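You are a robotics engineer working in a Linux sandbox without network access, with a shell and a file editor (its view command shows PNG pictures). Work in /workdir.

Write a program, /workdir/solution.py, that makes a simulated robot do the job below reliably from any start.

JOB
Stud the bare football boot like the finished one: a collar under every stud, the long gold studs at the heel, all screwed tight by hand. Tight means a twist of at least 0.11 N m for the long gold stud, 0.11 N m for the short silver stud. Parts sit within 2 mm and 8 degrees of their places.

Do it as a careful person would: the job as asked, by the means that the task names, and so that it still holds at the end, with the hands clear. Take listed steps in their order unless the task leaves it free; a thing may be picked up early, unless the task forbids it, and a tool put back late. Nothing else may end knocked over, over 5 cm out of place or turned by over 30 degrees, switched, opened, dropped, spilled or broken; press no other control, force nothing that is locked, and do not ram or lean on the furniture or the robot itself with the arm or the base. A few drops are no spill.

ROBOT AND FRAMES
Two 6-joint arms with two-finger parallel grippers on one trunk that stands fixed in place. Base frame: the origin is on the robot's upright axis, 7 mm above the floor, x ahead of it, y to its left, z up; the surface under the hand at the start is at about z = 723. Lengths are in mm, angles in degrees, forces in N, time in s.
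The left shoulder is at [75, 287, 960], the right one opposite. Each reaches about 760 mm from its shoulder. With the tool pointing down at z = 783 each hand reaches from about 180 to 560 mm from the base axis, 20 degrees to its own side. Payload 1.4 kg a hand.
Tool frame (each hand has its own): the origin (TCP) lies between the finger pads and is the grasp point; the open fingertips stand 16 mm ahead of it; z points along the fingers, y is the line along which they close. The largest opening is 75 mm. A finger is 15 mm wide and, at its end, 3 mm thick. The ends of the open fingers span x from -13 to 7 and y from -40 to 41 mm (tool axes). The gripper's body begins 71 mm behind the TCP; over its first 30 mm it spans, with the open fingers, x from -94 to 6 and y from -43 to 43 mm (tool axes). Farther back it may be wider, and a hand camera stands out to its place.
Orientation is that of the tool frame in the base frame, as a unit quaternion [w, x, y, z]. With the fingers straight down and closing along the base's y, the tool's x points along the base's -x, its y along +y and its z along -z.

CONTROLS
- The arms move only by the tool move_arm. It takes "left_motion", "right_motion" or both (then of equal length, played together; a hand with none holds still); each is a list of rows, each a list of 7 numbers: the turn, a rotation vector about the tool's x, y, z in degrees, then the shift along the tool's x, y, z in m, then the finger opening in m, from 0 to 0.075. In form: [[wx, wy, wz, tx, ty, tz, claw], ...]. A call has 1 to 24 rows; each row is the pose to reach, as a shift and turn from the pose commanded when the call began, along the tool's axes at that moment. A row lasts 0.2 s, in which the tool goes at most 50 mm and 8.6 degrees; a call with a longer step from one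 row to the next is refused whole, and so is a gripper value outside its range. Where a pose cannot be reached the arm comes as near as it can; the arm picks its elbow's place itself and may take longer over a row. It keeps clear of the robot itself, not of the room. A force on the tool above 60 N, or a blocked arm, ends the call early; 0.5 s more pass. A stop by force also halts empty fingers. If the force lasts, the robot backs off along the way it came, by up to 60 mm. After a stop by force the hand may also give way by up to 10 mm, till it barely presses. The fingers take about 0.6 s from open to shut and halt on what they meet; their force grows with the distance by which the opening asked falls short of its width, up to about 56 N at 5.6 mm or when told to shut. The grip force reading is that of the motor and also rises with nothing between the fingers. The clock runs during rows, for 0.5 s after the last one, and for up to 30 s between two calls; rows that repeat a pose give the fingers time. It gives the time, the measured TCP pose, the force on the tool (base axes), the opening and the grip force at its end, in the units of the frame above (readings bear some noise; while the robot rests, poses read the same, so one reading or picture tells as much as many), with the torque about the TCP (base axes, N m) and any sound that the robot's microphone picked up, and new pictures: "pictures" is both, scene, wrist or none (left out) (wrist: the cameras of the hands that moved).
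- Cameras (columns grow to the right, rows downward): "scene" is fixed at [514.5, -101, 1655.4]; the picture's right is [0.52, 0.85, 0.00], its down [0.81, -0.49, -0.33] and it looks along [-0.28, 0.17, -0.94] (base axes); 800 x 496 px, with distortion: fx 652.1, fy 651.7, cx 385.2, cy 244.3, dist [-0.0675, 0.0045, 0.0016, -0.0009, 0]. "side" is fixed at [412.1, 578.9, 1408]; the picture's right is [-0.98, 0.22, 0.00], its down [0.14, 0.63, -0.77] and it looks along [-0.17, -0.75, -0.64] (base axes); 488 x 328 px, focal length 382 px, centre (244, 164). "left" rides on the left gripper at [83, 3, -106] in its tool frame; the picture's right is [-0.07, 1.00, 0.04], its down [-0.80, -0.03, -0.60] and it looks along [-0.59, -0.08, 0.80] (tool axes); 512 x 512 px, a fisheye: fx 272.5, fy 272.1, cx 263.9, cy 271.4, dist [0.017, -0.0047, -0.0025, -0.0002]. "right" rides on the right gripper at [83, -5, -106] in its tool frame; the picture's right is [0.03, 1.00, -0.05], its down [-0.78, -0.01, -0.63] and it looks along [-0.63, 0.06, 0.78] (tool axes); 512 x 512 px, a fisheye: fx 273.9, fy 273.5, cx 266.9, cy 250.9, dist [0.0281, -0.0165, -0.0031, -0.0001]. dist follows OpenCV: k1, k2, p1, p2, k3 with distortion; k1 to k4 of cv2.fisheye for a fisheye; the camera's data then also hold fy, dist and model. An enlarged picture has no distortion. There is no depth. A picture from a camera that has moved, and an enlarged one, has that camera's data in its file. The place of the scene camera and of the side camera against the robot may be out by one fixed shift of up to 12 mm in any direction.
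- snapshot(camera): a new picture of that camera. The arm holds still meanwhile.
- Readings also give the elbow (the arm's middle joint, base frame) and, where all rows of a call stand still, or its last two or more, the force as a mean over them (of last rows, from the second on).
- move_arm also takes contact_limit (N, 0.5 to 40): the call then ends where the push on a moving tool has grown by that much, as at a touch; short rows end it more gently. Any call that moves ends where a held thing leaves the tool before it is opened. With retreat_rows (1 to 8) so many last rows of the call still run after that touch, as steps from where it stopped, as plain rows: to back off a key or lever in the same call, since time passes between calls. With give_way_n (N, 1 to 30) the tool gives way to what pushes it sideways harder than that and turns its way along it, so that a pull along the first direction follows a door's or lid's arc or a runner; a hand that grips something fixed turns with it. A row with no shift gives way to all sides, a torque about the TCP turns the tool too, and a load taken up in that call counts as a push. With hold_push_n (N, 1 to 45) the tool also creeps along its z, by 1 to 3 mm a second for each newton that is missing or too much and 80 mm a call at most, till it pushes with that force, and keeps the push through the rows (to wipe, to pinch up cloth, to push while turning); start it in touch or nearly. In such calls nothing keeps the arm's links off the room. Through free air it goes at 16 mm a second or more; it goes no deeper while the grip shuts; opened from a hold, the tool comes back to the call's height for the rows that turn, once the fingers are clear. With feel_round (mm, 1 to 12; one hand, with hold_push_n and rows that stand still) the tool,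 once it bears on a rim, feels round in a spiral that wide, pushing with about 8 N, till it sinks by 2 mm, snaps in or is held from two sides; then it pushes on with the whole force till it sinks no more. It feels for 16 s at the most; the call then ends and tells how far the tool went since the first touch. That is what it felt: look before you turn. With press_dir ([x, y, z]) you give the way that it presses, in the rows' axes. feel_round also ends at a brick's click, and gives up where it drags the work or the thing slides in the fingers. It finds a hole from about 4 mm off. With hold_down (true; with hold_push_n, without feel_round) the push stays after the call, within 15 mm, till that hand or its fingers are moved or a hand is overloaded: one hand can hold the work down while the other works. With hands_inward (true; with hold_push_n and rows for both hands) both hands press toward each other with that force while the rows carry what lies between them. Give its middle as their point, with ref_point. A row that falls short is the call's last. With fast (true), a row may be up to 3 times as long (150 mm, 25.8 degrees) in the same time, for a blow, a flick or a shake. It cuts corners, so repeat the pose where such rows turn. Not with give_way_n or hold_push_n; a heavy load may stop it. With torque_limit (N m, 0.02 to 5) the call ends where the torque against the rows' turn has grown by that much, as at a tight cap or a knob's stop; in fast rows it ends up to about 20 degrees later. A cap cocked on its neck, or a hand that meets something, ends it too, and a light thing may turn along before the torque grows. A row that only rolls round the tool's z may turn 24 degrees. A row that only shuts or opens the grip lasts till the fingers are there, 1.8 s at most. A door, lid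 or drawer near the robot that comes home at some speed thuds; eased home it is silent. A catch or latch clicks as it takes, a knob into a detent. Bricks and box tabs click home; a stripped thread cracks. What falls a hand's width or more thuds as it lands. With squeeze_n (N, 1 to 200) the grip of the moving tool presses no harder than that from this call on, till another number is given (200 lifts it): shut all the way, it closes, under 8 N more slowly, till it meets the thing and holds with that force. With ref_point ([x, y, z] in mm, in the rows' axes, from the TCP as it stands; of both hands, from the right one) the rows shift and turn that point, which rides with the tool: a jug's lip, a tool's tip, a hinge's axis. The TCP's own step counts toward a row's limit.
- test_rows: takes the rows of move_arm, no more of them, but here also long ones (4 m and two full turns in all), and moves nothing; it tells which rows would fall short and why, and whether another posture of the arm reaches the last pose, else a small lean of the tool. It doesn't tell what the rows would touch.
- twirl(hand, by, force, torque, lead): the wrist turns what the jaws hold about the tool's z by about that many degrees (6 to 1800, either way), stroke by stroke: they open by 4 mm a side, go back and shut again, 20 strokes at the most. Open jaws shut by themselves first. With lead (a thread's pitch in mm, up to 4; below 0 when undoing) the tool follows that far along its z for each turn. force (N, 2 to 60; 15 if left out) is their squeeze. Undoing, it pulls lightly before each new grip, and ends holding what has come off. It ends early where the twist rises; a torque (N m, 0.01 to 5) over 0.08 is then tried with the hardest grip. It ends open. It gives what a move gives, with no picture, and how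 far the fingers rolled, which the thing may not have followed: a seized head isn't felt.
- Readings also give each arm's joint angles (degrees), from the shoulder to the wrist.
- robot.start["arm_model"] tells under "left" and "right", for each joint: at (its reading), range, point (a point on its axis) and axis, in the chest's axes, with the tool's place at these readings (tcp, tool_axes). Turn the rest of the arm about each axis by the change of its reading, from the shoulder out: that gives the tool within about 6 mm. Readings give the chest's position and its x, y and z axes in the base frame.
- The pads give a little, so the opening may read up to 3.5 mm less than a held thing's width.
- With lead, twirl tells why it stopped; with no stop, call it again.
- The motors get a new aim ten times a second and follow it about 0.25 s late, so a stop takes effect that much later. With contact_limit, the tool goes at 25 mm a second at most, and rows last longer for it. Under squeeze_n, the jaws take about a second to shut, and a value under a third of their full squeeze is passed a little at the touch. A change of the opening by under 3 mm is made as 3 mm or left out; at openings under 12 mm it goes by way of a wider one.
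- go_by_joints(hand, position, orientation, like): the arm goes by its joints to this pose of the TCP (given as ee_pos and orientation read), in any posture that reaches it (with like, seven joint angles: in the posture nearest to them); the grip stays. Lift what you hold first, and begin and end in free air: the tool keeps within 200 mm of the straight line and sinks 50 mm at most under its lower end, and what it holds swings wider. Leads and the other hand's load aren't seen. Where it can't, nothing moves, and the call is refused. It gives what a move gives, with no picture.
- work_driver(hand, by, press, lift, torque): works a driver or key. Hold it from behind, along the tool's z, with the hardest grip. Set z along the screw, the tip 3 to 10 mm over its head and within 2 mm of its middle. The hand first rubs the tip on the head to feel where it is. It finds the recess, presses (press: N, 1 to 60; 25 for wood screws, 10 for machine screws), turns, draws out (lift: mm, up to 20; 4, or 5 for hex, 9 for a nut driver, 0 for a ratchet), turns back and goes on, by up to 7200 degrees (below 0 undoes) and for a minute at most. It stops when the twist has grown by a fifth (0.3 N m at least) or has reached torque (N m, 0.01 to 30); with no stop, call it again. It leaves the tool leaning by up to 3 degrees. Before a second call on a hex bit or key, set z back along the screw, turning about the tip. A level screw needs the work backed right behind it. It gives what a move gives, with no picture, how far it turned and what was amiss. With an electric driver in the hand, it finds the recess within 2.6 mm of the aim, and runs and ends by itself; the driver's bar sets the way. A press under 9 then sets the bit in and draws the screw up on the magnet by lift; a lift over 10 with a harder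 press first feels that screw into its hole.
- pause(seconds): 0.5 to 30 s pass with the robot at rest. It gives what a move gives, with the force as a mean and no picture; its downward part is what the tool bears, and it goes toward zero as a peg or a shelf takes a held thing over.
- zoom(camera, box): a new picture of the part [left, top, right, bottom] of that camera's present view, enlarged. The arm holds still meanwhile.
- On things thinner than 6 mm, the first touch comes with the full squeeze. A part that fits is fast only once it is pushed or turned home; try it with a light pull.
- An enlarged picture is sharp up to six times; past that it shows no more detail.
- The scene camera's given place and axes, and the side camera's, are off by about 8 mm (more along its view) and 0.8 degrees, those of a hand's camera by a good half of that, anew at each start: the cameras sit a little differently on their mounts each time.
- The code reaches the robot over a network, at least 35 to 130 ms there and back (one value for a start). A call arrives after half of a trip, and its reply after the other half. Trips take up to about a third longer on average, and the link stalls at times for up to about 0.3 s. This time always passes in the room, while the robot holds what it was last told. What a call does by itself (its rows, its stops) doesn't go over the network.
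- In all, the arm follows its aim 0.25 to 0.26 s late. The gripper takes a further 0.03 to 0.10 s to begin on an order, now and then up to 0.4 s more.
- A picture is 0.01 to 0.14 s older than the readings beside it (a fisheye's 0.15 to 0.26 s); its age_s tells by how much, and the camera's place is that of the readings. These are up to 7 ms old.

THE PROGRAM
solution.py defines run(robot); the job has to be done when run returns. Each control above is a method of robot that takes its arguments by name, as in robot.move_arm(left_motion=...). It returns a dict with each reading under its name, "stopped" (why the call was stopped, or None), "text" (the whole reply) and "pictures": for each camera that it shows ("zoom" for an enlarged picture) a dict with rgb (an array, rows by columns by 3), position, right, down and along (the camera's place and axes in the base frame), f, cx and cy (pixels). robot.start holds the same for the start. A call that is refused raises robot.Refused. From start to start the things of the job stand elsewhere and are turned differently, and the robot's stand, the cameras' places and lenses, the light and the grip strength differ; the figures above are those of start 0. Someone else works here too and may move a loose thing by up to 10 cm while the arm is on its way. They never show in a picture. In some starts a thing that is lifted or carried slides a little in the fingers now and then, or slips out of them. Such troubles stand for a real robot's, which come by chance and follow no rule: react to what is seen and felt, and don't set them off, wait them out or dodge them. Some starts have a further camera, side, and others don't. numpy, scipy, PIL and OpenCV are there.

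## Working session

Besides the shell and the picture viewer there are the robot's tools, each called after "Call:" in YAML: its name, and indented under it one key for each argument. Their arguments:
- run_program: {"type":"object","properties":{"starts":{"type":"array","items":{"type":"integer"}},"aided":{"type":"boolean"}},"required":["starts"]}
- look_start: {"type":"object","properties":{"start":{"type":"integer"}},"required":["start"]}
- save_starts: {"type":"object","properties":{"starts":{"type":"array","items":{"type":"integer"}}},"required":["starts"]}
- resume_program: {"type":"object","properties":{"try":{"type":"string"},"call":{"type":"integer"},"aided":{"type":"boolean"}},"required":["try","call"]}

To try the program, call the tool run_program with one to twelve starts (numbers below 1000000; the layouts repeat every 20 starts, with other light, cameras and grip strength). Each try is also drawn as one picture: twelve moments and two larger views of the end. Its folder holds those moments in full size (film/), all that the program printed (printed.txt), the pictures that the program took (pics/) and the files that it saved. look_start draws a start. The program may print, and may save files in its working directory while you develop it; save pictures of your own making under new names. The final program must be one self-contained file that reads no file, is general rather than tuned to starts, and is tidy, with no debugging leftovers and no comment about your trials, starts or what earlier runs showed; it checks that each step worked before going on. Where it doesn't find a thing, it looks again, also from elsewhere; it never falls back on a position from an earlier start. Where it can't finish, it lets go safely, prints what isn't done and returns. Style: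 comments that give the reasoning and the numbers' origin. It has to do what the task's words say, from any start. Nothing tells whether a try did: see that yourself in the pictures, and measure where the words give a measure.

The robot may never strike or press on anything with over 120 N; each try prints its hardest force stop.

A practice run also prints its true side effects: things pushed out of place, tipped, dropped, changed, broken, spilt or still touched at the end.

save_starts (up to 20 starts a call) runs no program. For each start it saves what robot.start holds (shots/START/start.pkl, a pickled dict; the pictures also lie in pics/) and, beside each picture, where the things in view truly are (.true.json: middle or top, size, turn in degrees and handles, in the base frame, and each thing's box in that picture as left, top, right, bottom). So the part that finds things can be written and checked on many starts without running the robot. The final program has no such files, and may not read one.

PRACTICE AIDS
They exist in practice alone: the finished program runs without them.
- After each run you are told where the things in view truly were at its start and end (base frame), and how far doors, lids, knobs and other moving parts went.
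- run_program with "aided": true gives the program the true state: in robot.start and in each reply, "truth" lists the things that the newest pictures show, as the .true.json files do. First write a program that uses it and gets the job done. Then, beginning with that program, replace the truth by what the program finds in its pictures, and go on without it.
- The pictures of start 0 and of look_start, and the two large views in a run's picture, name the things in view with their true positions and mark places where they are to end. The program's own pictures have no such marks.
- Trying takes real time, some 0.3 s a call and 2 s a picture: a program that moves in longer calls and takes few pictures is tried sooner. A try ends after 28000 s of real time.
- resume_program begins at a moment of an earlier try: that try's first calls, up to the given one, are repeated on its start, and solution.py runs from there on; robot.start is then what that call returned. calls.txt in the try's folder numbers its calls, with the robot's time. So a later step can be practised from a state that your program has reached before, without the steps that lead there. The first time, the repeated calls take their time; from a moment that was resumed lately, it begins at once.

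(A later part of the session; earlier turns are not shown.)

```bash
cd /workdir && for d in runs/036_*; do cp -n solution.py $d/; done; ls runs | tail -15; wc -l dev/src/*; cat dev/src/90_fitting.py
```

```text
033_start47
034_start47
035_start47
036_start56
036_start57
036_start58
036_start59
036_start60
036_start63
036_start66
036_start67
036_start69
036_start71
036_start72
036_start73
   112 dev/src/10_maths.py
   128 dev/src/20_shapes.py
   214 dev/src/30_pictures.py
    63 dev/src/40_chain.py
   190 dev/src/45_calibration.py
   235 dev/src/50_arm.py
   185 dev/src/60_space.py
    74 dev/src/65_parts.py
   297 dev/src/70_bench.py
    78 dev/src/75_search.py
   208 dev/src/80_plans.py
   147 dev/src/85_handling.py
   250 dev/src/90_fitting.py
    85 dev/src/95_job.py
  2266 total
# ---------------------------------------------------------------------------------------------
# Fitting collars and studs
# ---------------------------------------------------------------------------------------------

LEAD = 0.8  # mm a turn, as on any M5 thread
TIGHT = 0.16  # N m: the 0.11 that is asked for, and twice the scatter of the reading
BRISK = 1.35  # the pace at which a stroke takes nearly the 8.6 degrees that a row allows


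def see_fitted(bench, socket, shape, height):
    """Looks at the part that should be on a socket at about that height; None if it is not there or not upright."""
    picture = bench.look(bench.sockets[socket] + (height + 4) * Z)
    at = bench.sockets[socket] + height * Z
    ahead = unit((at - place_of(picture.frame)) * [1, 1, 0])
    spins = [0] if shape is COLLAR else range(0, 60, 6)
    _, guess, moved = picture.best_match([Thing(shape, pose(about(Z, spin), at)) for spin in spins], 5)
    part = picture.fit(picture.slid(guess, moved, ahead), [0.1, 0.5, 1, 4, 2, 10], np.c_[ahead, np.cross(Z, ahead), Z])
    #P A = np.c_[ahead, np.cross(Z, ahead), Z]; free = picture.fit(part, [2, .5, 1, 1, 1, 3], A)
    #P P('    fitted', shape.name[:6], picture.evidence(part), (place_of(part.frame) - bench.sockets[socket]) @ A, np.degrees(part.axis @ A)[:2], 'free', (place_of(free.frame) - bench.sockets[socket]) @ A)
    off = norm((place_of(part.frame) - at)[:2])
    return part if picture.evidence(part) > SEEN / 2 and off < 2 and part.axis[2] > np.cos(np.radians(8)) else None


def height_of(thing):
    """How far it is over the sockets."""
    return thing.frame[2, 3] - SOCKETS[0, 2]


def bring(bench, socket, count):
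    """Takes the held part near its socket. Gives a grip frame in which its lower end is on the bush, and
    from which the hand can go on clockwise through so many poses."""
    held, grip = bench.held, pose(attitude(0, hold_of(bench.held) + LEANS[bench.held.shape]))
    grip = shift(BUSH.top * Z - carry(grip @ held.frame, held.shape.bottom * Z)) @ grip
    grips = swing(bench, bench.working, socket, grip, count).grips
    #P P(' bring', socket, held.shape.name, 'hold', hold_of(held), 'run', len(grips), 'corner', place_of(grip))
    if len(grips) < count:
        raise Setback(f"the {held.shape.name} cannot be brought to its socket the way it is held")
    grip = stretch(bench, socket, grips, count)[0]
    bench.approach(grip, [held])
    return grip


def lower_onto(bench, socket, grip, offset, leeway):
    """Lines the held part up over the bush, by eye, and lets it down. It is to land at an offset from
    the bush's middle, give or take the leeway ahead and sideways."""
    arm, shape, (ahead, side, _) = bench.working, bench.held.shape, level_axes(grip).T
    up, hover = -unit(arm.slopes(angles=arm.path(grip))[:3, 1]), 5 if shape is COLLAR else 7
    axes = np.c_[unit(np.cross(side, up)), unit(np.cross(up, np.cross(side, up))), up]
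    for look in range(12):
        picture = see_held(bench)
        top, end = bench.sockets[socket] + BUSH.top * Z + offset, bench.held.frame @ shift(shape.bottom * Z)
        goal = pose(attitude(yaw_of(ahead), hold_of(bench.held) + LEANS[shape]) @ axes_of(end), top + hover * up)
        off = (place_of(arm.grip @ end) - top) @ axes
        #P P('   off', off)
        if off[2] < hover - 3.5:  # it might catch on the bush or in the collar
            arm.sink(off[2] - hover - 2)
        elif norm(step_between(arm.grip @ end, goal)[:5] / [11, 11, 11, 5, 5]) > 1:  # a shorter glide would overshoot
            arm.glide(shift(up) @ goal @ inverse(end), 0.25)
        elif norm(off[:2] / leeway) > 1 + look / 5:
            arm.settle(goal, [*leeway, 1.5, 2.5, 2, 5], axes, end, tries=7)
        else:
            break
    else:
        raise Setback(f"a {shape.name} could not be lined up with its socket")
    if shape is not COLLAR and height_of(picture) > 0:  # from lower down, the sole hides the collar
        collar = picture.fit(bench.fitted[socket, COLLAR], [2, 1, 1, 1, 1, 1], level_axes(grip))
        if picture.evidence(collar) < -SEEN / 2 or not has_its_colour(picture, collar, if_hidden=True):
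            bench.loose.append(bench.fitted.pop((socket, COLLAR)))
            raise Setback("a collar is gone from its socket")
    arm.sink(off[2] + (7 if shape is COLLAR else 4))
    #P P('   down', (place_of(arm.grip @ end) - top + offset) @ level_axes(grip))
    check_grip(bench)


def slides_on(bench, socket):
    """Pushes a collar that leans on the bush's near edge ahead. That edge then lies in its bore and
    guides it; let straight down, it would have to be right to within 0.3 mm."""
    for push in range(3):
        if push:
            bench.working.sink(7, ahead=1.5)
        collar, top = bench.carried, bench.sockets[socket] + BUSH.top * Z
        #P P('   slid', (place_of(collar.frame) - top) @ level_axes(bench.working.grip), bench.working.grip[2, 3] - SOCKETS[0, 2])
        if norm((place_of(collar.frame) - top)[:2]) > 3.5:
            return False
        if height_of(collar) < BUSH.top - (1.7 if push else 2.5):  # by leaning alone it gets 1 to 2 mm down
            return True
    return bench.working.grip[2, 3] < SOCKETS[0, 2] + 1  # it is caught, but the fingertips bear on the socket


def fit_collar(bench, socket):
    arm, grip = bench.working, bring(bench, socket, 1)
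    for aside in (0, 0.7, -0.7):
        lower_onto(bench, socket, grip, aside * grip[:3, 1] - 1.2 * arm.outward, [0.6, 0.25])
        if slides_on(bench, socket):
            break
        arm.sink(-8)
    else:
        raise Setback("a collar does not go over its bush")
    bench.fitted[socket, COLLAR], bench.held = Thing(COLLAR, shift(bench.sockets[socket] - SINK * Z)), None
    arm.relax()
    arm.set_fingers(OPEN)
    seen = see_fitted(bench, socket, COLLAR, 0)
    if not seen or abs(height_of(seen)) > 1.5:
        del bench.fitted[socket, COLLAR]
        raise Setback("a collar did not stay on its socket")


def comes_off(bench, socket):
    """A light pull on a gripped stud: the soft arm makes a few newtons of an aim that lies 8 mm higher."""
    arm, before = bench.working, bench.working.grip
    arm.sink(-8)
    #P P('   pull', step_between(before, arm.grip), arm.gap)
    if step_between(before, arm.grip)[2] < 4:
        arm.relax()
        return False
    bench.held = as_held(bench.fitted.pop((socket, STUDS[socket])), before)
    return True


def start_thread(bench, socket):
    """Stands the held stud on its bush and turns it, pressing lightly, till the thread has caught."""
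    arm, shape, grip = bench.working, bench.held.shape, bring(bench, socket, 7)
    for ahead in (0, 1.2, -1.2, 2.4, -2.4):  # along the line of sight, where the camera is least sure
        lower_onto(bench, socket, grip, ahead * level_axes(grip)[:, 0], [0.35, 0.25])
        tip = carry(bench.carried.frame, shape.bottom * Z)
        if tip[2] > SOCKETS[0, 2] + BUSH.top + 2.2:  # it has landed on the collar
            arm.sink(-5)
            continue
        # From here on the stud may be fast, and whatever goes wrong, the hand must let go before it leaves.
        bench.fitted[socket, shape], bench.held = bench.carried, None
        #P g = arm.grip
        arm.follow(arm.path(pose(about(Z, -10.0 * np.arange(1, 7)), tip) @ shift(-tip) @ arm.grip), press=3)
        #P P('   turned', carry(arm.grip @ inverse(g), tip) - bench.sockets[socket] - BUSH.top * Z, arm.gap)
        if not comes_off(bench, socket):
            return
    raise Setback(f"the thread of a {shape.name} does not catch")


def fit_part(bench, socket, shape):
    """Puts the held part on its socket. One that is lost on the way may have dropped there, straight
    or askew; it is then taken up again for the next try."""
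    try:
        (fit_collar if shape is COLLAR else start_thread)(bench, socket)
    except Setback as trouble:
        #P P('  trouble', trouble)
        arm, part = bench.working, set_on(shape, bench.sockets[socket])
        if (socket, shape) not in bench.fitted and (arm.gap < 4 or not bench.held):
            bench.held = None
            bench.loose.append(part)
            arm.set_fingers(OPEN)
            grasp = best_grasp(bench, arm, part, holds_for(part))
            if grasp:
                bench.approach(grasp.grip, [part], grasp.gap)
                if has_its_colour(bench.look(part.waist), part):
                    pick_up(bench, grasp)
        elif bench.held and norm(bench.carried.waist - part.waist) < 12:
            arm.sink(-12)  # straight up, or it would drag the boot along
        raise trouble


def tighten(arm, stroke):
    """Turns the gripped stud in steps of 5 degrees till it stands fast and its corners force the jaws
    apart. Gives the greatest twist on it, or None if it ran free. Joint friction shows in the torque,
    so the readings taken while it runs free are the zero."""
    path, closed, twist = arm.path(stroke), arm.gap, 0
    for before, after in zip(path, path[1:]):
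        arm.sides = np.sign(after - before)
        for angles in ((before + after) / 2, after):
            arm.send([arm.leading(angles)])
            reading = arm.reply[arm.hand + "_moment"][2]
            twist, closed = max(twist, reading - np.median(arm.idle_twists)), min(closed, arm.gap)
            #P TW.append((reading, float(round(arm.gap, 1))))
            if arm.gap > closed + 0.55 or twist > 2 * TIGHT:
                arm.relax()
                return twist
            arm.idle_twists.append(reading)
    return None


def go_to_stud(bench, socket):
    """Has a hand that can turn the started stud go there. Gives its stroke, with the socket for its origin."""
    stud = bench.fitted[socket, STUDS[socket]]
    for arm in (bench.working, bench.other(bench.working)):
        bench.take_up(arm)
        arm.set_fingers(OPEN)
        stroke = best_stroke(bench, arm, socket)
        if stroke is not None:
            #P P(' stroke', arm.hand, len(stroke), np.degrees(np.arcsin(-stroke[0][2, 0])), yaw_of(level_axes(stroke[0])[:, 0]))
            if norm(place_of(arm.grip) - stud.waist) > 12:
                grip = shift(bench.sockets[socket] + 2 * Z) @ stroke[0]
                bench.approach(grip, [stud])
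                come_down(bench, grip, stud)
            return stroke
    raise Setback(f"no hand can turn a {stud.shape.name}")


def screw_down(bench, socket):
    """Runs a started stud down stroke by stroke, and tightens it."""
    poses = go_to_stud(bench, socket)
    arm, shape, turns = bench.working, STUDS[socket], len(poses) // 6 / 6
    height = height_of(bench.fitted[socket, shape])
    heights, lift, squeeze, home = [], 0, 35, bench.sockets[socket]

    def stroke():
        return shift(bench.sockets[socket] + (max(height + 2 - TURNING_HEIGHT, 0) + lift) * Z) @ poses

    for _ in range(int(12 / turns)):  # twice the turns that the thread has left
        arm.set_fingers(OPEN)
        back = np.arange(norm(step_between(arm.grip, stroke())).argmin(), -1, -1)
        arm.follow(arm.path(shift(np.outer(np.minimum(back, 2), Z)) @ stroke()[back]), BRISK)
        stud = see_fitted(bench, socket, shape, height)
        if stud:
            bench.fitted[socket, shape], height = stud, height_of(stud)
        heights.append(height)
        stalled = not stud or (len(heights) > 1 / turns and heights[-1 - round(1 / turns)] - height < LEAD / 3)
        running = height - SEAT > LEAD * turns + 0.15 and not stalled
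        arm.settle(stroke()[0], [1.3, 1.1, 1.2, 3, 3, 4] if running else [1, 0.8, 1, 2, 2, 3], level_axes(poses[0]))
        arm.set_fingers(0, 12 if running else squeeze)
        #P P('   closed', arm.gap, 'height', height, running, arm.reply['time'])
        if arm.gap < 4:
            del bench.fitted[socket, shape]
            raise Setback(f"a {shape.name} is not on its socket")
        if arm.gap > HEX_CORNERS + 0.5 and lift < 2:  # the fingertips have caught the collar
            lift += 0.5
        elif stalled and comes_off(bench, socket):
            raise Setback(f"the thread of a {shape.name} has not caught")
        elif running:
            # No stroke is quite round, and the light boot would creep along if they did not draw it back.
            way = np.linspace(0, np.clip(0.7 * (home - bench.sockets[socket]), -3, 3), len(poses))
            arm.follow(arm.path(shift(way) @ stroke())[1:], BRISK, press=1)
            #P P('   ran', step_between(stroke()[-1], arm.grip)[:3], arm.gap, arm.reply[arm.hand + '_moment'][2])
            height -= LEAD * turns
        elif (twist := tighten(arm, stroke())) is not None:
            #P P('   tighten', twist, np.array(TW[-6:]).T.tolist(), len(TW), np.median(arm.idle_twists)); TW.clear()
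            if twist >= TIGHT:
                return twist
            squeeze = 55
    raise Setback(f"a {shape.name} does not get tight")


def check_seat(bench, socket):
    """Lets go of a tight stud and makes sure that it is down on its collar."""
    shape = STUDS[socket]
    bench.working.set_fingers(OPEN)
    stud = see_fitted(bench, socket, shape, SEAT)
    if not stud or abs(height_of(stud) - SEAT) > 1:
        raise Setback(f"a {shape.name} stands fast, but not on its collar")
    bench.fitted[socket, shape] = stud
```

```bash
cd /workdir && cat dev/src/95_job.py dev/src/85_handling.py
```

```text
# ---------------------------------------------------------------------------------------------
# The job
# ---------------------------------------------------------------------------------------------

NAMES = [f"{row} {place}" for row in ("far", "near") for place in ("heel", "middle", "toe")]
PATIENCE = 6  # setbacks at one step before it is left undone


def take_stock(bench):
    """Gets the hands out of the way and finds the board and the loose parts."""
    arm = bench.working or bench.arms["right"]
    if arm.gap < 4:
        bench.held = None
    if not bench.held and arm.opening == 0:
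        arm.set_fingers(OPEN)
    bench.take_up(arm)
    search_from_above(bench)


def do_step(bench, socket, shape, setbacks):
    if (socket, shape) not in bench.fitted:
        # A part that is still in the hand gets a second try if its hold will do; after that it is taken afresh.
        held = bench.held
        if held and not (held.shape is shape and setbacks % 2 and ease(bench, bench.working, socket, shape, hold_of(held))):
            set_aside(bench, socket)
        if not bench.held:
            fetch(bench, socket, shape)
        fit_part(bench, socket, shape)
    if shape is not COLLAR:
        twist = screw_down(bench, socket)
        check_seat(bench, socket)
        bench.tight.add(socket)
        print(f"{NAMES[socket]}: {shape.name} on its collar, twisted with {twist:.2f} N m")


def steps_left(bench):
    """Collars before studs, and far sockets first, so that the hand need not reach over a stud."""
    order = np.argsort(-norm(SOCKETS - bench.shoulder(bench.arms["right"])))
    return ([(socket, COLLAR) for socket in order if (socket, COLLAR) not in bench.fitted]
            + [(socket, STUDS[socket]) for socket in order if socket not in bench.tight])


def do_job(bench):
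    setbacks, up_to_date = Counter(), False
    while True:
        steps = [(socket, shape) for socket, shape in steps_left(bench)
                 if setbacks[socket, shape] < PATIENCE and (shape is COLLAR or (socket, COLLAR) in bench.fitted)]
        if not steps:
            return
        try:
            #P P('STEP', steps[0][0], steps[0][1].name, 'time', bench.arms['right'].reply['time'])
            if not up_to_date:
                take_stock(bench)
            do_step(bench, *steps[0], setbacks[steps[0]])
            up_to_date = True
        except (Setback, bench.robot.Refused) as trouble:
            print(f"{NAMES[steps[0][0]]}: {trouble}")
            #P P('SETBACK', trouble); LIMIT(sum(setbacks.values()))
            setbacks[steps[0]] += 1
            up_to_date = False


def stand_clear(bench):
    """Puts down what is still held, lets go and folds the arms."""
    arm = bench.working
    try:
        if bench.held and arm.gap > 4:
            set_aside(bench, 0)
        arm.set_fingers(OPEN)
        bench.park(arm)
    except (Setback, bench.robot.Refused) as trouble:
        print(f"The {arm.hand} hand is not back at rest: {trouble}")


def run(robot):
    bench = Bench(robot)
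    try:
        bench.begin()
        do_job(bench)
    except (Setback, robot.Refused) as trouble:
        print(trouble)
    if bench.working:
        stand_clear(bench)
    undone = [f"{NAMES[socket]} {shape.name}" for socket, shape in steps_left(bench)]
    print("Not done: " + ", ".join(undone) if undone else "All six studs are on their collars and tight.")
# ---------------------------------------------------------------------------------------------
# Taking parts up and putting them down
# ---------------------------------------------------------------------------------------------

CARRYING_SQUEEZE = 24  # N


def gripping(arm, shape):
    """Whether the fingers have closed on such a part across its axis. The pads give by 1 to 2 mm."""
    return 14 < arm.gap < 19 if shape is COLLAR else HEX_FLATS - 2.2 < arm.gap < HEX_CORNERS + 0.5


def examine(bench, part):
    """Looks closely at a loose part and gives it as it is now."""
    seen, evidence = recognise(bench.look(part.waist), part.shape, part.waist, 8)
    #P P('  examine', part.shape.name, evidence, seen.waist - part.waist, part.axis, seen.axis)
    back = bench.working.angles
    if evidence < 2 * SEEN and bench.get_in_sight(part.waist):  # a finger or the rack may hide it from here
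        again = recognise(bench.look(part.waist), part.shape, part.waist, 12)
        seen, evidence = max((seen, evidence), again, key=lambda find: find[1])
        #P P('  again', again[1], again[0].waist - part.waist, again[0].axis)
        bench.travel(bench.working, back)
    if evidence < SEEN:
        bench.loose.remove(part)
        bench.phantoms.append(part)
        raise Setback(f"a {part.shape.name} is no longer where it was seen")
    if part in STOCK and norm(seen.waist - part.waist) < 2.5:
        return part
    bench.loose[bench.loose.index(part)] = seen
    return seen


def close_in(bench, grasp, socket):
    """Goes over the part and looks at it, till the grasp planned for what it sees is the one at hand.
    Gives None if this hand cannot get at it after all."""
    for _ in range(4):
        #P P(' grasp', grasp.arm.hand, grasp.part.shape.name, grasp.part.waist, 'cost', grasp.cost, 'gap', grasp.gap, 'yaw', yaw_of(level_axes(grasp.grip)[:, 0]), 'tilt', np.degrees(np.arcsin(-grasp.grip[2, 0])), grasp.direct)
        bench.approach(grasp.grip, [grasp.part], grasp.gap)
        earlier, part = grasp, examine(bench, grasp.part)
        grasp = choose_grasp(bench, [grasp.arm], [part], socket, like=earlier.grip)
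        if not grasp and norm(part.waist - earlier.part.waist) < 2:
            return earlier._replace(part=part, direct=False)
        if not grasp or norm(step_between(earlier.grip, grasp.grip)) < 9:
            return grasp
    raise Setback(f"it is not clear how a {grasp.part.shape.name} lies")


def come_down(bench, grip, part):
    """Takes the hand the last way to a grip frame round a part, lining it up before the fingertips pass it."""
    arm, axes, relative = bench.working, level_axes(grip), inverse(part.frame) @ grip
    halfway = 15 * unit(place_of(arm.grip) - place_of(grip))
    # Once the fingertips touch the floor they stick, so they are lined up again just above it.
    for short, pace, tolerance in ((halfway, 0.3, [1.5, 1, 2, 3, 3, 3]), (2 * Z, 0.15, [0.5, 0.8, 0.8, 2, 2, 3])):
        arm.glide(shift(short) @ part.frame @ relative, pace)
        bench.look(part.waist)
        arm.settle(shift(short) @ part.frame @ relative, tolerance, axes, tries=9)
    if arm.settle(part.frame @ relative, [0.9, 1.2, 0.55, 2, 2, 3], axes, tries=8) > 3.5:
        raise Setback("the fingers did not get down to their place")


def pick_up(bench, grasp):
    arm, part = grasp.arm, grasp.part
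    bench.misses.append(grasp.grip)
    come_down(bench, grasp.grip, part)
    arm.set_fingers(0, CARRYING_SQUEEZE)
    #P P('  closed', arm.gap, arm.reply[arm.hand + '_grip_force'], step_between(grasp.grip, arm.grip))
    if arm.gap < 4 or (grasp.direct and not gripping(arm, part.shape)):
        arm.set_fingers(grasp.gap)
        raise Setback(f"the fingers did not get hold of a {part.shape.name}")
    bench.misses.pop()
    bench.loose.remove(part)
    bench.held = as_held(part, arm.grip)
    if stance(part) == 0:
        arm.glide(shift((THREAD_LENGTH + 3) * Z) @ arm.grip, 0.15)  # straight off its peg or out of its hole
    bench.withdraw(arm)


def check_grip(bench):
    if bench.working.gap < 4:
        name, bench.held = bench.held.shape.name, None
        raise Setback(f"a {name} slipped out of the fingers")


def see_held(bench):
    """Takes the hand's bearings and measures how the part sits in the fingers, where it may have slid
    or swung. Gives the picture."""
    check_grip(bench)
    arm, picture = bench.working, bench.look(place_of(bench.carried.frame))
    part, side = bench.carried, arm.grip[:3, 1]
    ahead = unit(np.cross(side, np.cross(part.waist - place_of(picture.frame), side)))
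    axes, fits = np.c_[ahead, side, np.cross(ahead, side)], []
    # The pads bear on a stud's flats or on its corners. A swing has to explain the picture clearly
    # better than none, since an outline looks much the same from above and from below.
    for swings, trust in (([0], 1), ([8, 16, 26, 38], 0.85), ([-8, -16, -26, -38], 0.85)):
        swing, spin = grid(swings, [0] if part.shape is COLLAR else [0, 30])
        frames = pose(about(side, swing), part.waist) @ shift(-part.waist) @ part.frame @ pose(about(Z, spin))
        _, guess, moved = picture.best_match([Thing(part.shape, frame) for frame in frames], 6)
        fit = picture.fit(picture.slid(guess, moved, ahead), [1, 0.5, 1, 1, 1 if trust == 1 else 4, 3], axes)
        fits.append((trust * picture.evidence(fit), fit))
    seen = max(fits, key=lambda pair: pair[0])[1]
    #P P('    held', np.array([f[0] for f in fits]), (step_between(part.frame @ shift(4 * Z), seen.frame @ shift(4 * Z)).reshape(2, 3) @ axes).ravel()[:5], 'gap', arm.gap)
    if picture.evidence(seen) < SEEN or not gripping(arm, part.shape):
        raise Setback(f"the {part.shape.name} no longer sits well in the fingers")
    bench.held = Thing(part.shape, inverse(arm.grip) @ seen.frame)
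    return picture


def set_aside(bench, socket):
    """Puts the held part down where it is easier to take."""
    check_grip(bench)
    arm, grip = bench.working, resting_place(bench, socket)
    #P P(' aside', place_of(grip), yaw_of(level_axes(grip)[:, 0]))
    bench.approach(grip, [bench.held])
    check_grip(bench)
    arm.glide(shift(4 * Z) @ grip, 0.25)
    bench.look(bench.carried.waist)
    arm.settle(grip, [4, 4, 0.6, 3, 3, 3], tries=6)
    bench.loose.append(bench.carried)
    bench.held = None
    arm.set_fingers(arm.gap + 14)
    bench.withdraw(arm)


def fetch(bench, socket, shape):
    """Ends with a part of that kind in a hand that can set it on the socket."""
    for _ in range(6):
        if not any(part.shape is shape for part in bench.loose):
            search_by_hand(bench, shape)
        parts = [part for part in bench.loose if part.shape is shape]
        parts = list(filter(on_a_socket, parts)) or parts  # one that was left there is in the way
        if not parts:
            raise Setback(f"no loose {shape.name} is to be seen")
        grasp = choose_grasp(bench, [bench.working, bench.other(bench.working)], parts, socket)
        grasp = grasp or grasp_neighbour(bench, parts)
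        if not grasp:
            raise Setback(f"no hand can get at a {shape.name}")
        known = grasp.arm in bench.surveyed  # if not, the plan is made anew with the arm as it truly is
        bench.take_up(grasp.arm)
        grasp = known and close_in(bench, grasp, socket)
        if grasp:
            pick_up(bench, grasp)
            if grasp.direct:
                return
            set_aside(bench, socket)
    raise Setback(f"no {shape.name} could be taken the right way round")
```

```bash
cd /workdir && cat dev/src/20_shapes.py dev/src/30_pictures.py dev/src/65_parts.py
```

```text
# ---------------------------------------------------------------------------------------------
# The work as a model. The board's frame has its origin in the middle of the board's top, X away
# from the robot and Y to its left. All things share one size factor, which is measured anew
# each time; lengths in this frame are those of a board 620 mm long. The figures come from
# photogrammetry with the hand cameras.
# ---------------------------------------------------------------------------------------------


class Solid:
    """A convex body: its faces hide things, and its edges are what a picture shows of it."""

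    def __init__(self, corners):
        hull = ConvexHull(corners)
        face, corner = np.nonzero(hull.neighbors > np.arange(len(hull.neighbors))[:, None])
        sides = hull.equations[np.c_[face, hull.neighbors[face, corner]]]
        flatness = (sides[:, 0, :3] * sides[:, 1, :3]).sum(1)
        real = flatness < 0.99999
        self.ends = hull.points[hull.simplices[face[:, None], (corner[:, None] + [1, 2]) % 3]][real]
        self.sides, self.sharp = sides[real], flatness[real] < 0.87
        self.planes = np.unique(hull.equations.round(5), axis=0)

    def edges(self, eye, spacing, creases):
        """Evenly spread points on the edges that the eye sees, and the way outward across them."""
        facing = self.sides @ np.r_[eye, 1] > 0
        seen = (facing[:, 0] != facing[:, 1]) | (facing.all(1) & self.sharp & creases)
        start, along = self.ends[seen, 0], self.ends[seen, 1] - self.ends[seen, 0]
        across = np.cross(along, unit(start - eye))
        across[(across * self.sides[seen, :, :3].sum(1)).sum(1) < 0] *= -1
        marks = np.r_[0, np.cumsum(norm(across))]
        spots = np.arange(spacing / 2, marks[-1], spacing)
        edge = np.searchsorted(marks, spots) - 1
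        share = (spots - marks[edge]) / norm(across[edge])
        return start[edge] + share[:, None] * along[edge], unit(across[edge])

    def hides(self, eye, points, grown):
        """Which points' lines of sight pass through the body, once it has grown by so much."""
        near = points @ self.planes[:, :3].T + self.planes[:, 3] - grown
        rise = self.planes @ np.r_[eye, 1] - grown - near + 1e-12
        enter = np.where(rise < 0, -near / rise, 0).max(1)
        leave = np.where(rise > 0, -near / rise, 1).min(1)
        return np.maximum(enter, 0) < leave


def lathe(profile, sides=32):
    """A turned body about z from (radius, height) pairs; with six sides, a corner lies along x."""
    spokes = about(Z, np.arange(sides) * 360 / sides) @ X
    return Solid(np.vstack([radius * spokes + height * Z for radius, height in profile]))


def block(xs, ys, zs):
    return Solid(np.array(list(itertools.product(xs, ys, zs)), float))


class Shape:
    """Solids that make one thing. Its tone weighs red, green and blue so that it stands out
    bright; bare metal mirrors its surroundings and has none, but shows its creases."""

    def __init__(self, name, solids, tone=None, spacing=1.5):
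        self.name, self.solids, self.tone, self.spacing = name, solids, tone, spacing
        self.corners = np.unique(np.vstack([solid.ends.reshape(-1, 3) for solid in solids]), axis=0)
        self.bottom, self.top = self.corners[:, 2].min(), self.corners[:, 2].max()
        self.middle = (self.corners.min(0) + self.corners.max(0)) / 2
        self.radius = norm(self.corners - self.middle).max()


ORANGE, BRASS, DARK = np.float32([[1, -1.2, 0], [0.75, 0, -1], [-0.4, -0.4, -0.2]])
HEX_FLATS, HEX_CORNERS, HEX_LENGTH, THREAD_LENGTH = 12.1, 14.0, 7.8, 9.0


def stud_shape(name, height):
    """A stud stands along z; its origin lies in the face of the hexagon that meets the collar."""
    return Shape(name, [lathe([(HEX_CORNERS / 2, 0), (HEX_CORNERS / 2, HEX_LENGTH)], 6),
                        lathe([(5.5, 7), (5.98, HEX_LENGTH - 0.1), (5.05, height - 1.2), (4.5, height - 0.35), (3.7, height)]),
                        lathe([(1.55, -THREAD_LENGTH - 0.65), (2.35, -THREAD_LENGTH), (2.35, 1)])])


def finger_shapes(side):
    """A whole finger, and the outline of its tip with the rubber pad, about the pad's corner."""
    def solid(rows):
        return Solid(np.array([(x, side * y, z) for xs, ys, z in rows for x in xs for y in ys], float))

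    whole = solid([((0, -13.5), (0, 3.2), 0.5), ((11, -59), (0, 12), -55)])
    pad = solid([((0, -13.5), (0.1, 2), 0), ((1.5, -30.5), (0, 2), -20)])
    back = solid([((0, -13.5), (1.5, 2.5), 0.9), ((0, -13.5), (1.05, 3.0), 0), ((2.5, -13.5), (1.05, 5.4), -20)])
    return Shape("finger", [whole]), Shape("fingertip", [pad, back], DARK, 0.15)


GOLD, SILVER = stud_shape("long gold stud", 17.35), stud_shape("short silver stud", 12.55)
BORE = lathe([(5.0, -0.01), (5.0, 8.86)])  # only its rims show, on the collar's faces
COLLAR = Shape("collar", [lathe([(9.2, 0), (9.2, 4.0), (8.0, 8.85)]), BORE], ORANGE)
BUSH = Shape("bush", [lathe([(4.7, 0), (4.7, 3.5), (4.0, 4.1)])], BRASS, 0.8)
RACK_HOLE = Shape("hole", [lathe([(2.8, -0.01), (2.8, 0)])], DARK, 0.7)
FINGERS = {side: finger_shapes(side) for side in (1, -1)}

TABLE_Z = -8.7
SOCKETS = np.array([[72.9 + side * half, y, 149.1] for side in (1, -1)
                    for half, y in ((20.85, -52.0), (29.1, -173.8), (26.2, -221.95))])
SINK = 0.5  # a loose collar beds so far into its socket
FINISHED_SOCKETS = SOCKETS + 305.0 * Y
PEGS = np.array([[x, 14.3 + 53.2 * k, 6.0] for x in (-104.55, -51.35) for k in range(3)])
RACK_HOLES = np.array([[-82.5, -58.3 - 44.5 * k, 12.0] for k in range(6)])


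class Thing:
    """A shape at a pose in the board's frame."""

    def __init__(self, shape, frame):
        self.shape, self.frame = shape, frame

    @property
    def middle(self):
        return carry(self.frame, self.shape.middle)

    @property
    def axis(self):
        return self.frame[:3, 2]

    @property
    def waist(self):
        """The middle of what the fingers hold: of a stud's hexagon, or of a collar."""
        return carry(self.frame, 4.0 * Z)

    @property
    def corners(self):
        """Its outermost points. A stud bears on things 30 degrees round from the flats that show."""
        return carry(self.frame @ pose(about(Z, 30)), self.shape.corners)


# ---------------------------------------------------------------------------------------------
# Pictures: finding the model's edges in them
# ---------------------------------------------------------------------------------------------


class Picture:
    """A picture with its lens. Whoever takes it sets its frame (the camera in the board's frame)
    and its screens (things that may hide others)."""

    def __init__(self, data):
        self.rgb = cv2.GaussianBlur(np.float32(data["rgb"]), (0, 0), 0.7)
        self.size = np.array(self.rgb.shape[1::-1])
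        self.focal = np.array([data["f"], data.get("fy", data["f"])])
        self.centre = np.array([data["cx"], data["cy"]]) - 0.5  # the data count from a pixel's corner
        self.model, self.dist = data.get("model"), np.array(data.get("dist", np.zeros(5)), float)
        axes = np.array([data["right"], data["down"], data["along"]]).T
        self.reported = pose(turn(turn_of(axes)), data["position"])
        self.frame, self.screens = self.reported, []

    def pixels(self, points, frame=None):
        """Where points show, by OpenCV's lens models."""
        local = carry(inverse(self.frame if frame is None else frame), points)
        flat, depth, k = local[..., :2], local[..., 2:], self.dist
        if self.model == "fisheye":
            angle = np.arctan2(norm(flat)[..., None], depth)
            flat = unit(flat) * angle * np.polyval([k[3], k[2], k[1], k[0], 1], angle ** 2)
        else:
            flat = flat / np.maximum(depth, 1)
            square = (flat ** 2).sum(-1, keepdims=True)
            radial = np.polyval([k[4], k[1], k[0], 1], square)
            flat = flat * (radial + 2 * (flat @ k[[3, 2]])[..., None]) + square * k[[3, 2]]
        return flat * self.focal + self.centre

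    def rays(self, pixels):
        """The directions in which pixels look."""
        matrix = np.diag([*self.focal, 1])
        matrix[:2, 2] = self.centre
        undistort = cv2.fisheye.undistortPoints if self.model == "fisheye" else cv2.undistortPoints
        flat = undistort(np.array(pixels, float).reshape(-1, 1, 2), matrix, self.dist)[:, 0]
        return unit(np.c_[flat, np.ones(len(flat))]) @ axes_of(self.frame).T

    def grain(self, point):
        """Pixels to the millimetre at a point."""
        return self.focal[0] / norm(point - place_of(self.frame))

    def holds(self, points):
        """Which points are within the picture. A fisheye's is black beyond 63 degrees from its axis."""
        pixels, ahead = self.pixels(points), unit(points - place_of(self.frame)) @ self.frame[:3, 2]
        return ((pixels > 4) & (pixels < self.size - 5)).all(1) & (ahead > np.cos(np.radians(63)))

    def shows(self, points, owner=None):
        """Which points are in view. Their owner is not hidden by its own earlier likeness."""
        shown, eye = self.holds(points), place_of(self.frame)
        rays = unit(points - eye)
        for screen in self.screens:
            way = screen.middle - eye
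            itself = owner and owner.shape is screen.shape and norm(owner.middle - screen.middle) < 11
            if way @ way - (rays @ way).max() ** 2 < screen.shape.radius ** 2 and not itself:
                back = inverse(screen.frame)
                for solid in screen.shape.solids:
                    shown &= ~solid.hides(carry(back, eye), carry(back, points), 0.5)
        return shown

    def colours(self, pixels):
        flat = np.float32(pixels).reshape(-1, pixels.shape[-2], 2)
        found = cv2.remap(self.rgb, flat, None, cv2.INTER_LINEAR, borderMode=cv2.BORDER_REPLICATE)
        return found.reshape(pixels.shape[:-1] + (3,))

    def outline(self, thing, density=1, creases=False):
        """The thing's visible edges: points in its own frame, their pixels and the normals there."""
        shape, eye = thing.shape, carry(inverse(thing.frame), place_of(self.frame))
        creases = creases or shape.tone is None
        edges = [solid.edges(eye, shape.spacing / density, creases) for solid in shape.solids]
        points, across = map(np.vstack, zip(*edges))
        keep = self.shows(carry(thing.frame, points), thing)
        # In its own tone, a thing shows no edge against another part of itself.
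        beyond = points if creases else points + 2 * shape.radius * unit(points - eye)
        for solid in shape.solids:
            keep &= ~solid.hides(eye, beyond, -0.05)
        points, across = points[keep], across[keep]
        pixels = self.pixels(carry(thing.frame, points))
        along = self.pixels(carry(thing.frame, points + 0.01 * np.cross(across, unit(points - eye)))) - pixels
        return points, pixels, unit(np.c_[-along[:, 1], along[:, 0]])

    def edge_offsets(self, pixels, normals, reach, tone):
        """How far along each normal the best edge lies, to a fraction of a pixel; NaN for none."""
        steps = np.arange(-reach - 2, reach + 2.01, 0.25)
        profile = self.colours(pixels[:, None] + normals[:, None] * steps[:, None])
        fall, steps = profile[:, :-8] - profile[:, 8:], steps[4:-4]
        fall = norm(fall) if tone is None else fall @ tone
        peak = (fall / (1 + (steps / reach) ** 2)).argmax(1)
        height = fall[np.arange(len(peak)), peak]
        weight = np.maximum(fall - 0.6 * height[:, None], 1e-9) * (np.abs(steps - steps[peak, None]) < 2.5)
        found = (height > 4) & (np.abs(steps[peak]) < reach + 0.5)  # grain makes steps of 3 grey levels
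        return np.where(found, weight @ steps / weight.sum(1), np.nan)

    def best_match(self, things, radius):
        """Slides the outlines of the things (one thing, in several poses) over the picture by up
        to radius mm. Gives the share of the best outline that lies on edges, its thing and its shift."""
        outlines = [(thing, *self.outline(thing)[1:]) for thing in things]
        outlines = [outline for outline in outlines if len(outline[1]) >= 10]
        if not outlines:
            return 0.0, things[0], np.zeros(2)
        pixels, tone = np.vstack([outline[1] for outline in outlines]), things[0].shape.tone
        zoom = min(2.0, 48 / np.ptp(pixels, axis=0).max())  # coarse enough to forgive a pose 5 degrees out
        span = int(radius * self.grain(things[0].middle) * zoom) + 1
        corner = np.floor(pixels.min(0) - (span + 3) / zoom)
        size = (pixels.max(0) + (span + 3) / zoom - corner).astype(int) + 2
        patch = cv2.warpAffine(self.rgb, np.c_[np.eye(2), -corner], tuple(size), borderMode=cv2.BORDER_REPLICATE)
        patch = cv2.GaussianBlur(cv2.resize(patch, None, fx=zoom, fy=zoom, interpolation=cv2.INTER_AREA), (0, 0), 0.6)
        down, right = np.gradient(patch if tone is None else (patch @ tone)[..., None], axis=(0, 1))
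        strength = np.hypot(norm(down), norm(right))
        scale = cv2.dilate(strength, np.ones((3, 3))) + 2
        maps = []
        for cos, sin, _ in about(Z, np.arange(16) * 22.5) @ X:
            fall = -cos * right - sin * down
            agreement = (norm(fall) if tone is None else fall[..., 0]) - norm(cos * down - sin * right)
            maps.append(np.maximum(agreement, 0) / scale)
        windows = np.lib.stride_tricks.sliding_window_view(np.float32(maps), (2 * span + 1,) * 2, axis=(1, 2))
        best = (0.0, things[0], np.zeros(2))
        for thing, pixels, normals in outlines:
            columns, rows = np.rint((pixels - corner + 0.5) * zoom - 0.5 - span).astype(int).T
            ways = np.rint(np.degrees(np.arctan2(normals[:, 1], normals[:, 0])) / 22.5).astype(int) % 16
            scores = windows[ways, rows, columns].mean(0)
            if scores.max() > best[0]:
                row, column = np.unravel_index(scores.argmax(), scores.shape)
                best = (float(scores.max()), thing, (np.array([column, row]) - span) / zoom)
        return best

    def evidence(self, thing):
        """For how many mm of the thing's outline the picture has an edge of the same direction,
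        beyond the third that chance gives in a busy place."""
        _, pixels, normals = self.outline(thing, 3, creases=True)
        if not len(pixels):
            return 0.0
        step = max(1.0, 0.25 * self.grain(thing.middle))
        across, along = step * normals, step * normals @ [[0, 1], [-1, 0]]

        def change(at, way):
            return norm(self.colours(at + way) - self.colours(at - way))

        beside = (change(pixels + 2.5 * across, across) + change(pixels - 2.5 * across, across)) / 2
        found = change(pixels, across) > 2.5 + np.maximum(2 * change(pixels, along), beside)
        return (found - 0.3).sum() * thing.shape.spacing / 3

    def sight(self, thing, radius):
        """The pixel of a thing's middle, from its whole outline; None if it is not seen within radius mm."""
        _, pixels, normals = self.outline(thing)
        if len(pixels) < 15 or np.ptp(pixels, axis=0).min() < 2.5:
            return None
        moved = self.best_match([thing], radius)[2]
        reach = max(1.5, np.ptp(pixels, axis=0).max() / 30)
        offsets = self.edge_offsets(pixels + moved, normals, reach, thing.shape.tone)
        found = np.isfinite(offsets)
        if found.mean() < 0.6:
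            return None
        slopes = np.c_[normals, np.ones(len(normals))][found] * 6 / reach  # a shift, and a swelling by blur
        offsets = offsets[found] * 6 / reach
        fit, spread = refine(lambda rows: rows @ slopes.T - offsets, np.zeros(3),
                             np.diag([4, 4, 0.1]) * reach ** 2, rounds=2)
        if (np.abs(slopes @ fit - offsets) < 2.5).sum() < 0.6 * len(pixels) or np.trace(spread) > (reach / 6) ** 2:
            return None
        return self.pixels(thing.middle) + moved + fit[:2]

    def slid(self, thing, moved, plane):
        """The thing shifted within a plane (given by its normal) so that its image moves so far."""
        eye, ray = place_of(self.frame), self.rays(self.pixels(thing.middle) + moved)[0]
        goal = eye + ray * ((thing.middle - eye) @ plane) / (ray @ plane)
        return Thing(thing.shape, shift(goal - thing.middle) @ thing.frame)

    def orange_spots(self, redness):
        """The middles of the patches that have so many times as much red as green."""
        red, green, blue = np.moveaxis(self.rgb, 2, 0)
        mask = (red + 5 > redness * (green + 5)) & (red > 1.27 * redness * blue) & (red > 45)
        mask = cv2.morphologyEx(np.uint8(mask), cv2.MORPH_CLOSE, np.ones((3, 3)))
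        _, _, stats, middles = cv2.connectedComponentsWithStats(mask)
        return middles[1:][stats[1:, cv2.CC_STAT_AREA] > 12]

    def corner_spots(self, grain):
        """The pixels round which edges run in all directions, the strongest first: not the straight
        edges of board and rack, but any small thing."""
        down, right = np.gradient(cv2.GaussianBlur(np.sqrt(self.rgb), (0, 0), 0.5 * grain) * grain, axis=(0, 1))
        xx, xy, yy = (cv2.GaussianBlur((a * b).sum(2), (0, 0), 4.5 * grain)
                      for a, b in ((right, right), (right, down), (down, down)))
        weakest = (xx + yy) / 2 - np.hypot((xx - yy) / 2, xy)
        peaks = weakest == cv2.dilate(weakest, np.ones((2 * int(7 * grain) + 1,) * 2))
        rows, columns = np.nonzero(peaks & (weakest > 0.05))  # silver on the grey board gives 0.1 and more
        return np.c_[columns, rows][np.argsort(-weakest[rows, columns])]

    def fit(self, thing, doubt, axes=np.eye(3)):
        """The thing with its outline pulled onto the picture's edges. The doubt holds the standard
        deviations of its pose, as a shift along and a turn about the axes."""
        values, pivot = np.zeros(6), pose(axes, thing.waist)

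        def frames(rows):
            return pivot @ nudge(pose(), rows) @ inverse(pivot) @ thing.frame

        for reach in np.array([0.8, 0.45, 0.25, 0.2]) * self.grain(thing.middle):
            points, pixels, normals = self.outline(Thing(thing.shape, frames(values)), 3)
            if len(points) < 15:
                break
            offsets = self.edge_offsets(pixels, normals, max(1.2, reach), thing.shape.tone)
            found = np.isfinite(offsets)
            if found.sum() < 15:
                break

            def misfit(rows):
                across = ((self.pixels(carry(frames(rows), points)) - pixels) * normals).sum(-1)
                return (across - offsets)[:, found] / max(0.4, reach / 3)

            values = refine(misfit, np.zeros(6), np.diag(np.square(doubt, dtype=float)), values, rounds=2)[0]
        return Thing(thing.shape, frames(values))


# ---------------------------------------------------------------------------------------------
# Recognising loose parts
# ---------------------------------------------------------------------------------------------

# What a part can lie on, from the top down.
FLOORS = np.vstack([BOOT[:3], BOOT[:3] + TO_FINISHED, RACK, STAND[0], STAND[0] + TO_FINISHED, BOARD, TABLE])
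SEEN = 10  # mm of evidence; a whole part in plain view gives 20 to 70


def floor_hits(eye, ray, height):
    """The places where a line of sight passes at that height over a floor."""
    hits = eye + np.outer(FLOORS[:, 2] + FLOORS[:, 5] + height - eye[2], ray / min(ray[2], -1e-3))
    room = distances(hits - (height - 1) * Z, FLOORS)
    real = (room.diagonal() < 2) & (room.min(1) > 0) & ((hits - eye) @ ray > 0)
    return np.unique(hits[real], axis=0) if real.any() else hits[-1:]


def set_on(shape, point=(0, 0, 0)):
    """A part as it stands on a socket at that point, before any turn."""
    return Thing(shape, shift(point + (0 if shape is COLLAR else BUSH.top + THREAD_LENGTH) * Z))


def on_a_socket(part):
    return norm(set_on(part.shape, SOCKETS).waist - part.waist).min() < 12


def resting(shape, rotation, eye, ray, point):
    """The part so turned, with its waist on a line of sight and as near to the point as it can rest:
    rather on a peg, in the rack or on a socket than on a floor."""
    part = Thing(shape, pose(rotation))
    hits = floor_hits(eye, ray, part.waist[2] - part.corners[:, 2].min())
    seats = np.vstack([(PEGS if shape is COLLAR else RACK_HOLES) + part.waist, set_on(shape, SOCKETS).waist])
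    seated = eye + np.outer((seats - eye) @ ray, ray)
    seated = seated[(norm(seats - seated) < 6) & (part.axis[2] > 0.9)]
    waist = np.vstack([seated, hits])[np.r_[norm(seated - point) - 15, norm(hits - point)].argmin()]
    return Thing(shape, pose(rotation, waist - part.waist))


def has_its_colour(picture, part, if_hidden=False):
    """Whether the picture has the part's colour where the part should show. Red against blue is about 1
    for silver, 2 for the wooden rack and over 2.5 for the others; on the way from red to yellow, a
    collar's hue is at 0.2 to 0.5 and gold's at 0.5 to 0.8."""
    angles, heights = grid(np.arange(0, 360, 30), np.linspace(1, part.shape.top - 1, 7))
    inside = carry(part.frame, about(Z, angles) @ X * (6.5 if part.shape is COLLAR else 4) + np.outer(heights, Z))
    shown = picture.shows(inside, part)
    if shown.mean() < 0.3:
        return if_hidden
    red, green, blue = np.median(picture.colours(picture.pixels(inside[shown])), axis=0) + 4
    hue = (green - blue) / max(red - blue, 1)
    if part.shape is COLLAR:
        return red > 2 * blue and red > 1.35 * green and hue < 0.58
    return red > 2.5 * blue and hue > 0.47 if part.shape is GOLD else red < 1.7 * blue


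def recognise(picture, shape, point, radius):
    """The part that best explains the picture, resting in any way within radius mm of a point, and
    the evidence for it."""
    eye = place_of(picture.frame)
    ray = unit(point - eye)
    spins = [0] if shape is COLLAR else [0, 12, 24, 36, 48]
    best = (Thing(shape, shift(point)), 0.0)
    # By the edge of the board or of the boot's stand, either end of a stud may lie up on that step.
    by_step = shape is not COLLAR and np.abs(distances(np.r_[point[:2], -20], np.array([BOARD, STAND[0]]))).min() < 19
    lying = itertools.product((90, 110, 67) if by_step else [90], np.arange(0, 360, 7.5).reshape(6, -1))
    for lean, yaws in ((0, spins), (180, spins), *lying):
        guesses = [resting(shape, about(Z, yaw) @ about(Y, lean), eye, ray, point) for yaw in yaws]
        _, guess, moved = picture.best_match(guesses, radius)
        guess = resting(shape, axes_of(guess.frame), eye, picture.rays(picture.pixels(guess.waist) + moved)[0], point)
        if has_its_colour(picture, guess):
            part = picture.fit(guess, [1, 1, 0.1, 0.5, 0.5, 5])
            best = max(best, (part, picture.evidence(part) * (0.85 if lean % 90 else 1)), key=lambda pair: pair[1])
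    return best
```

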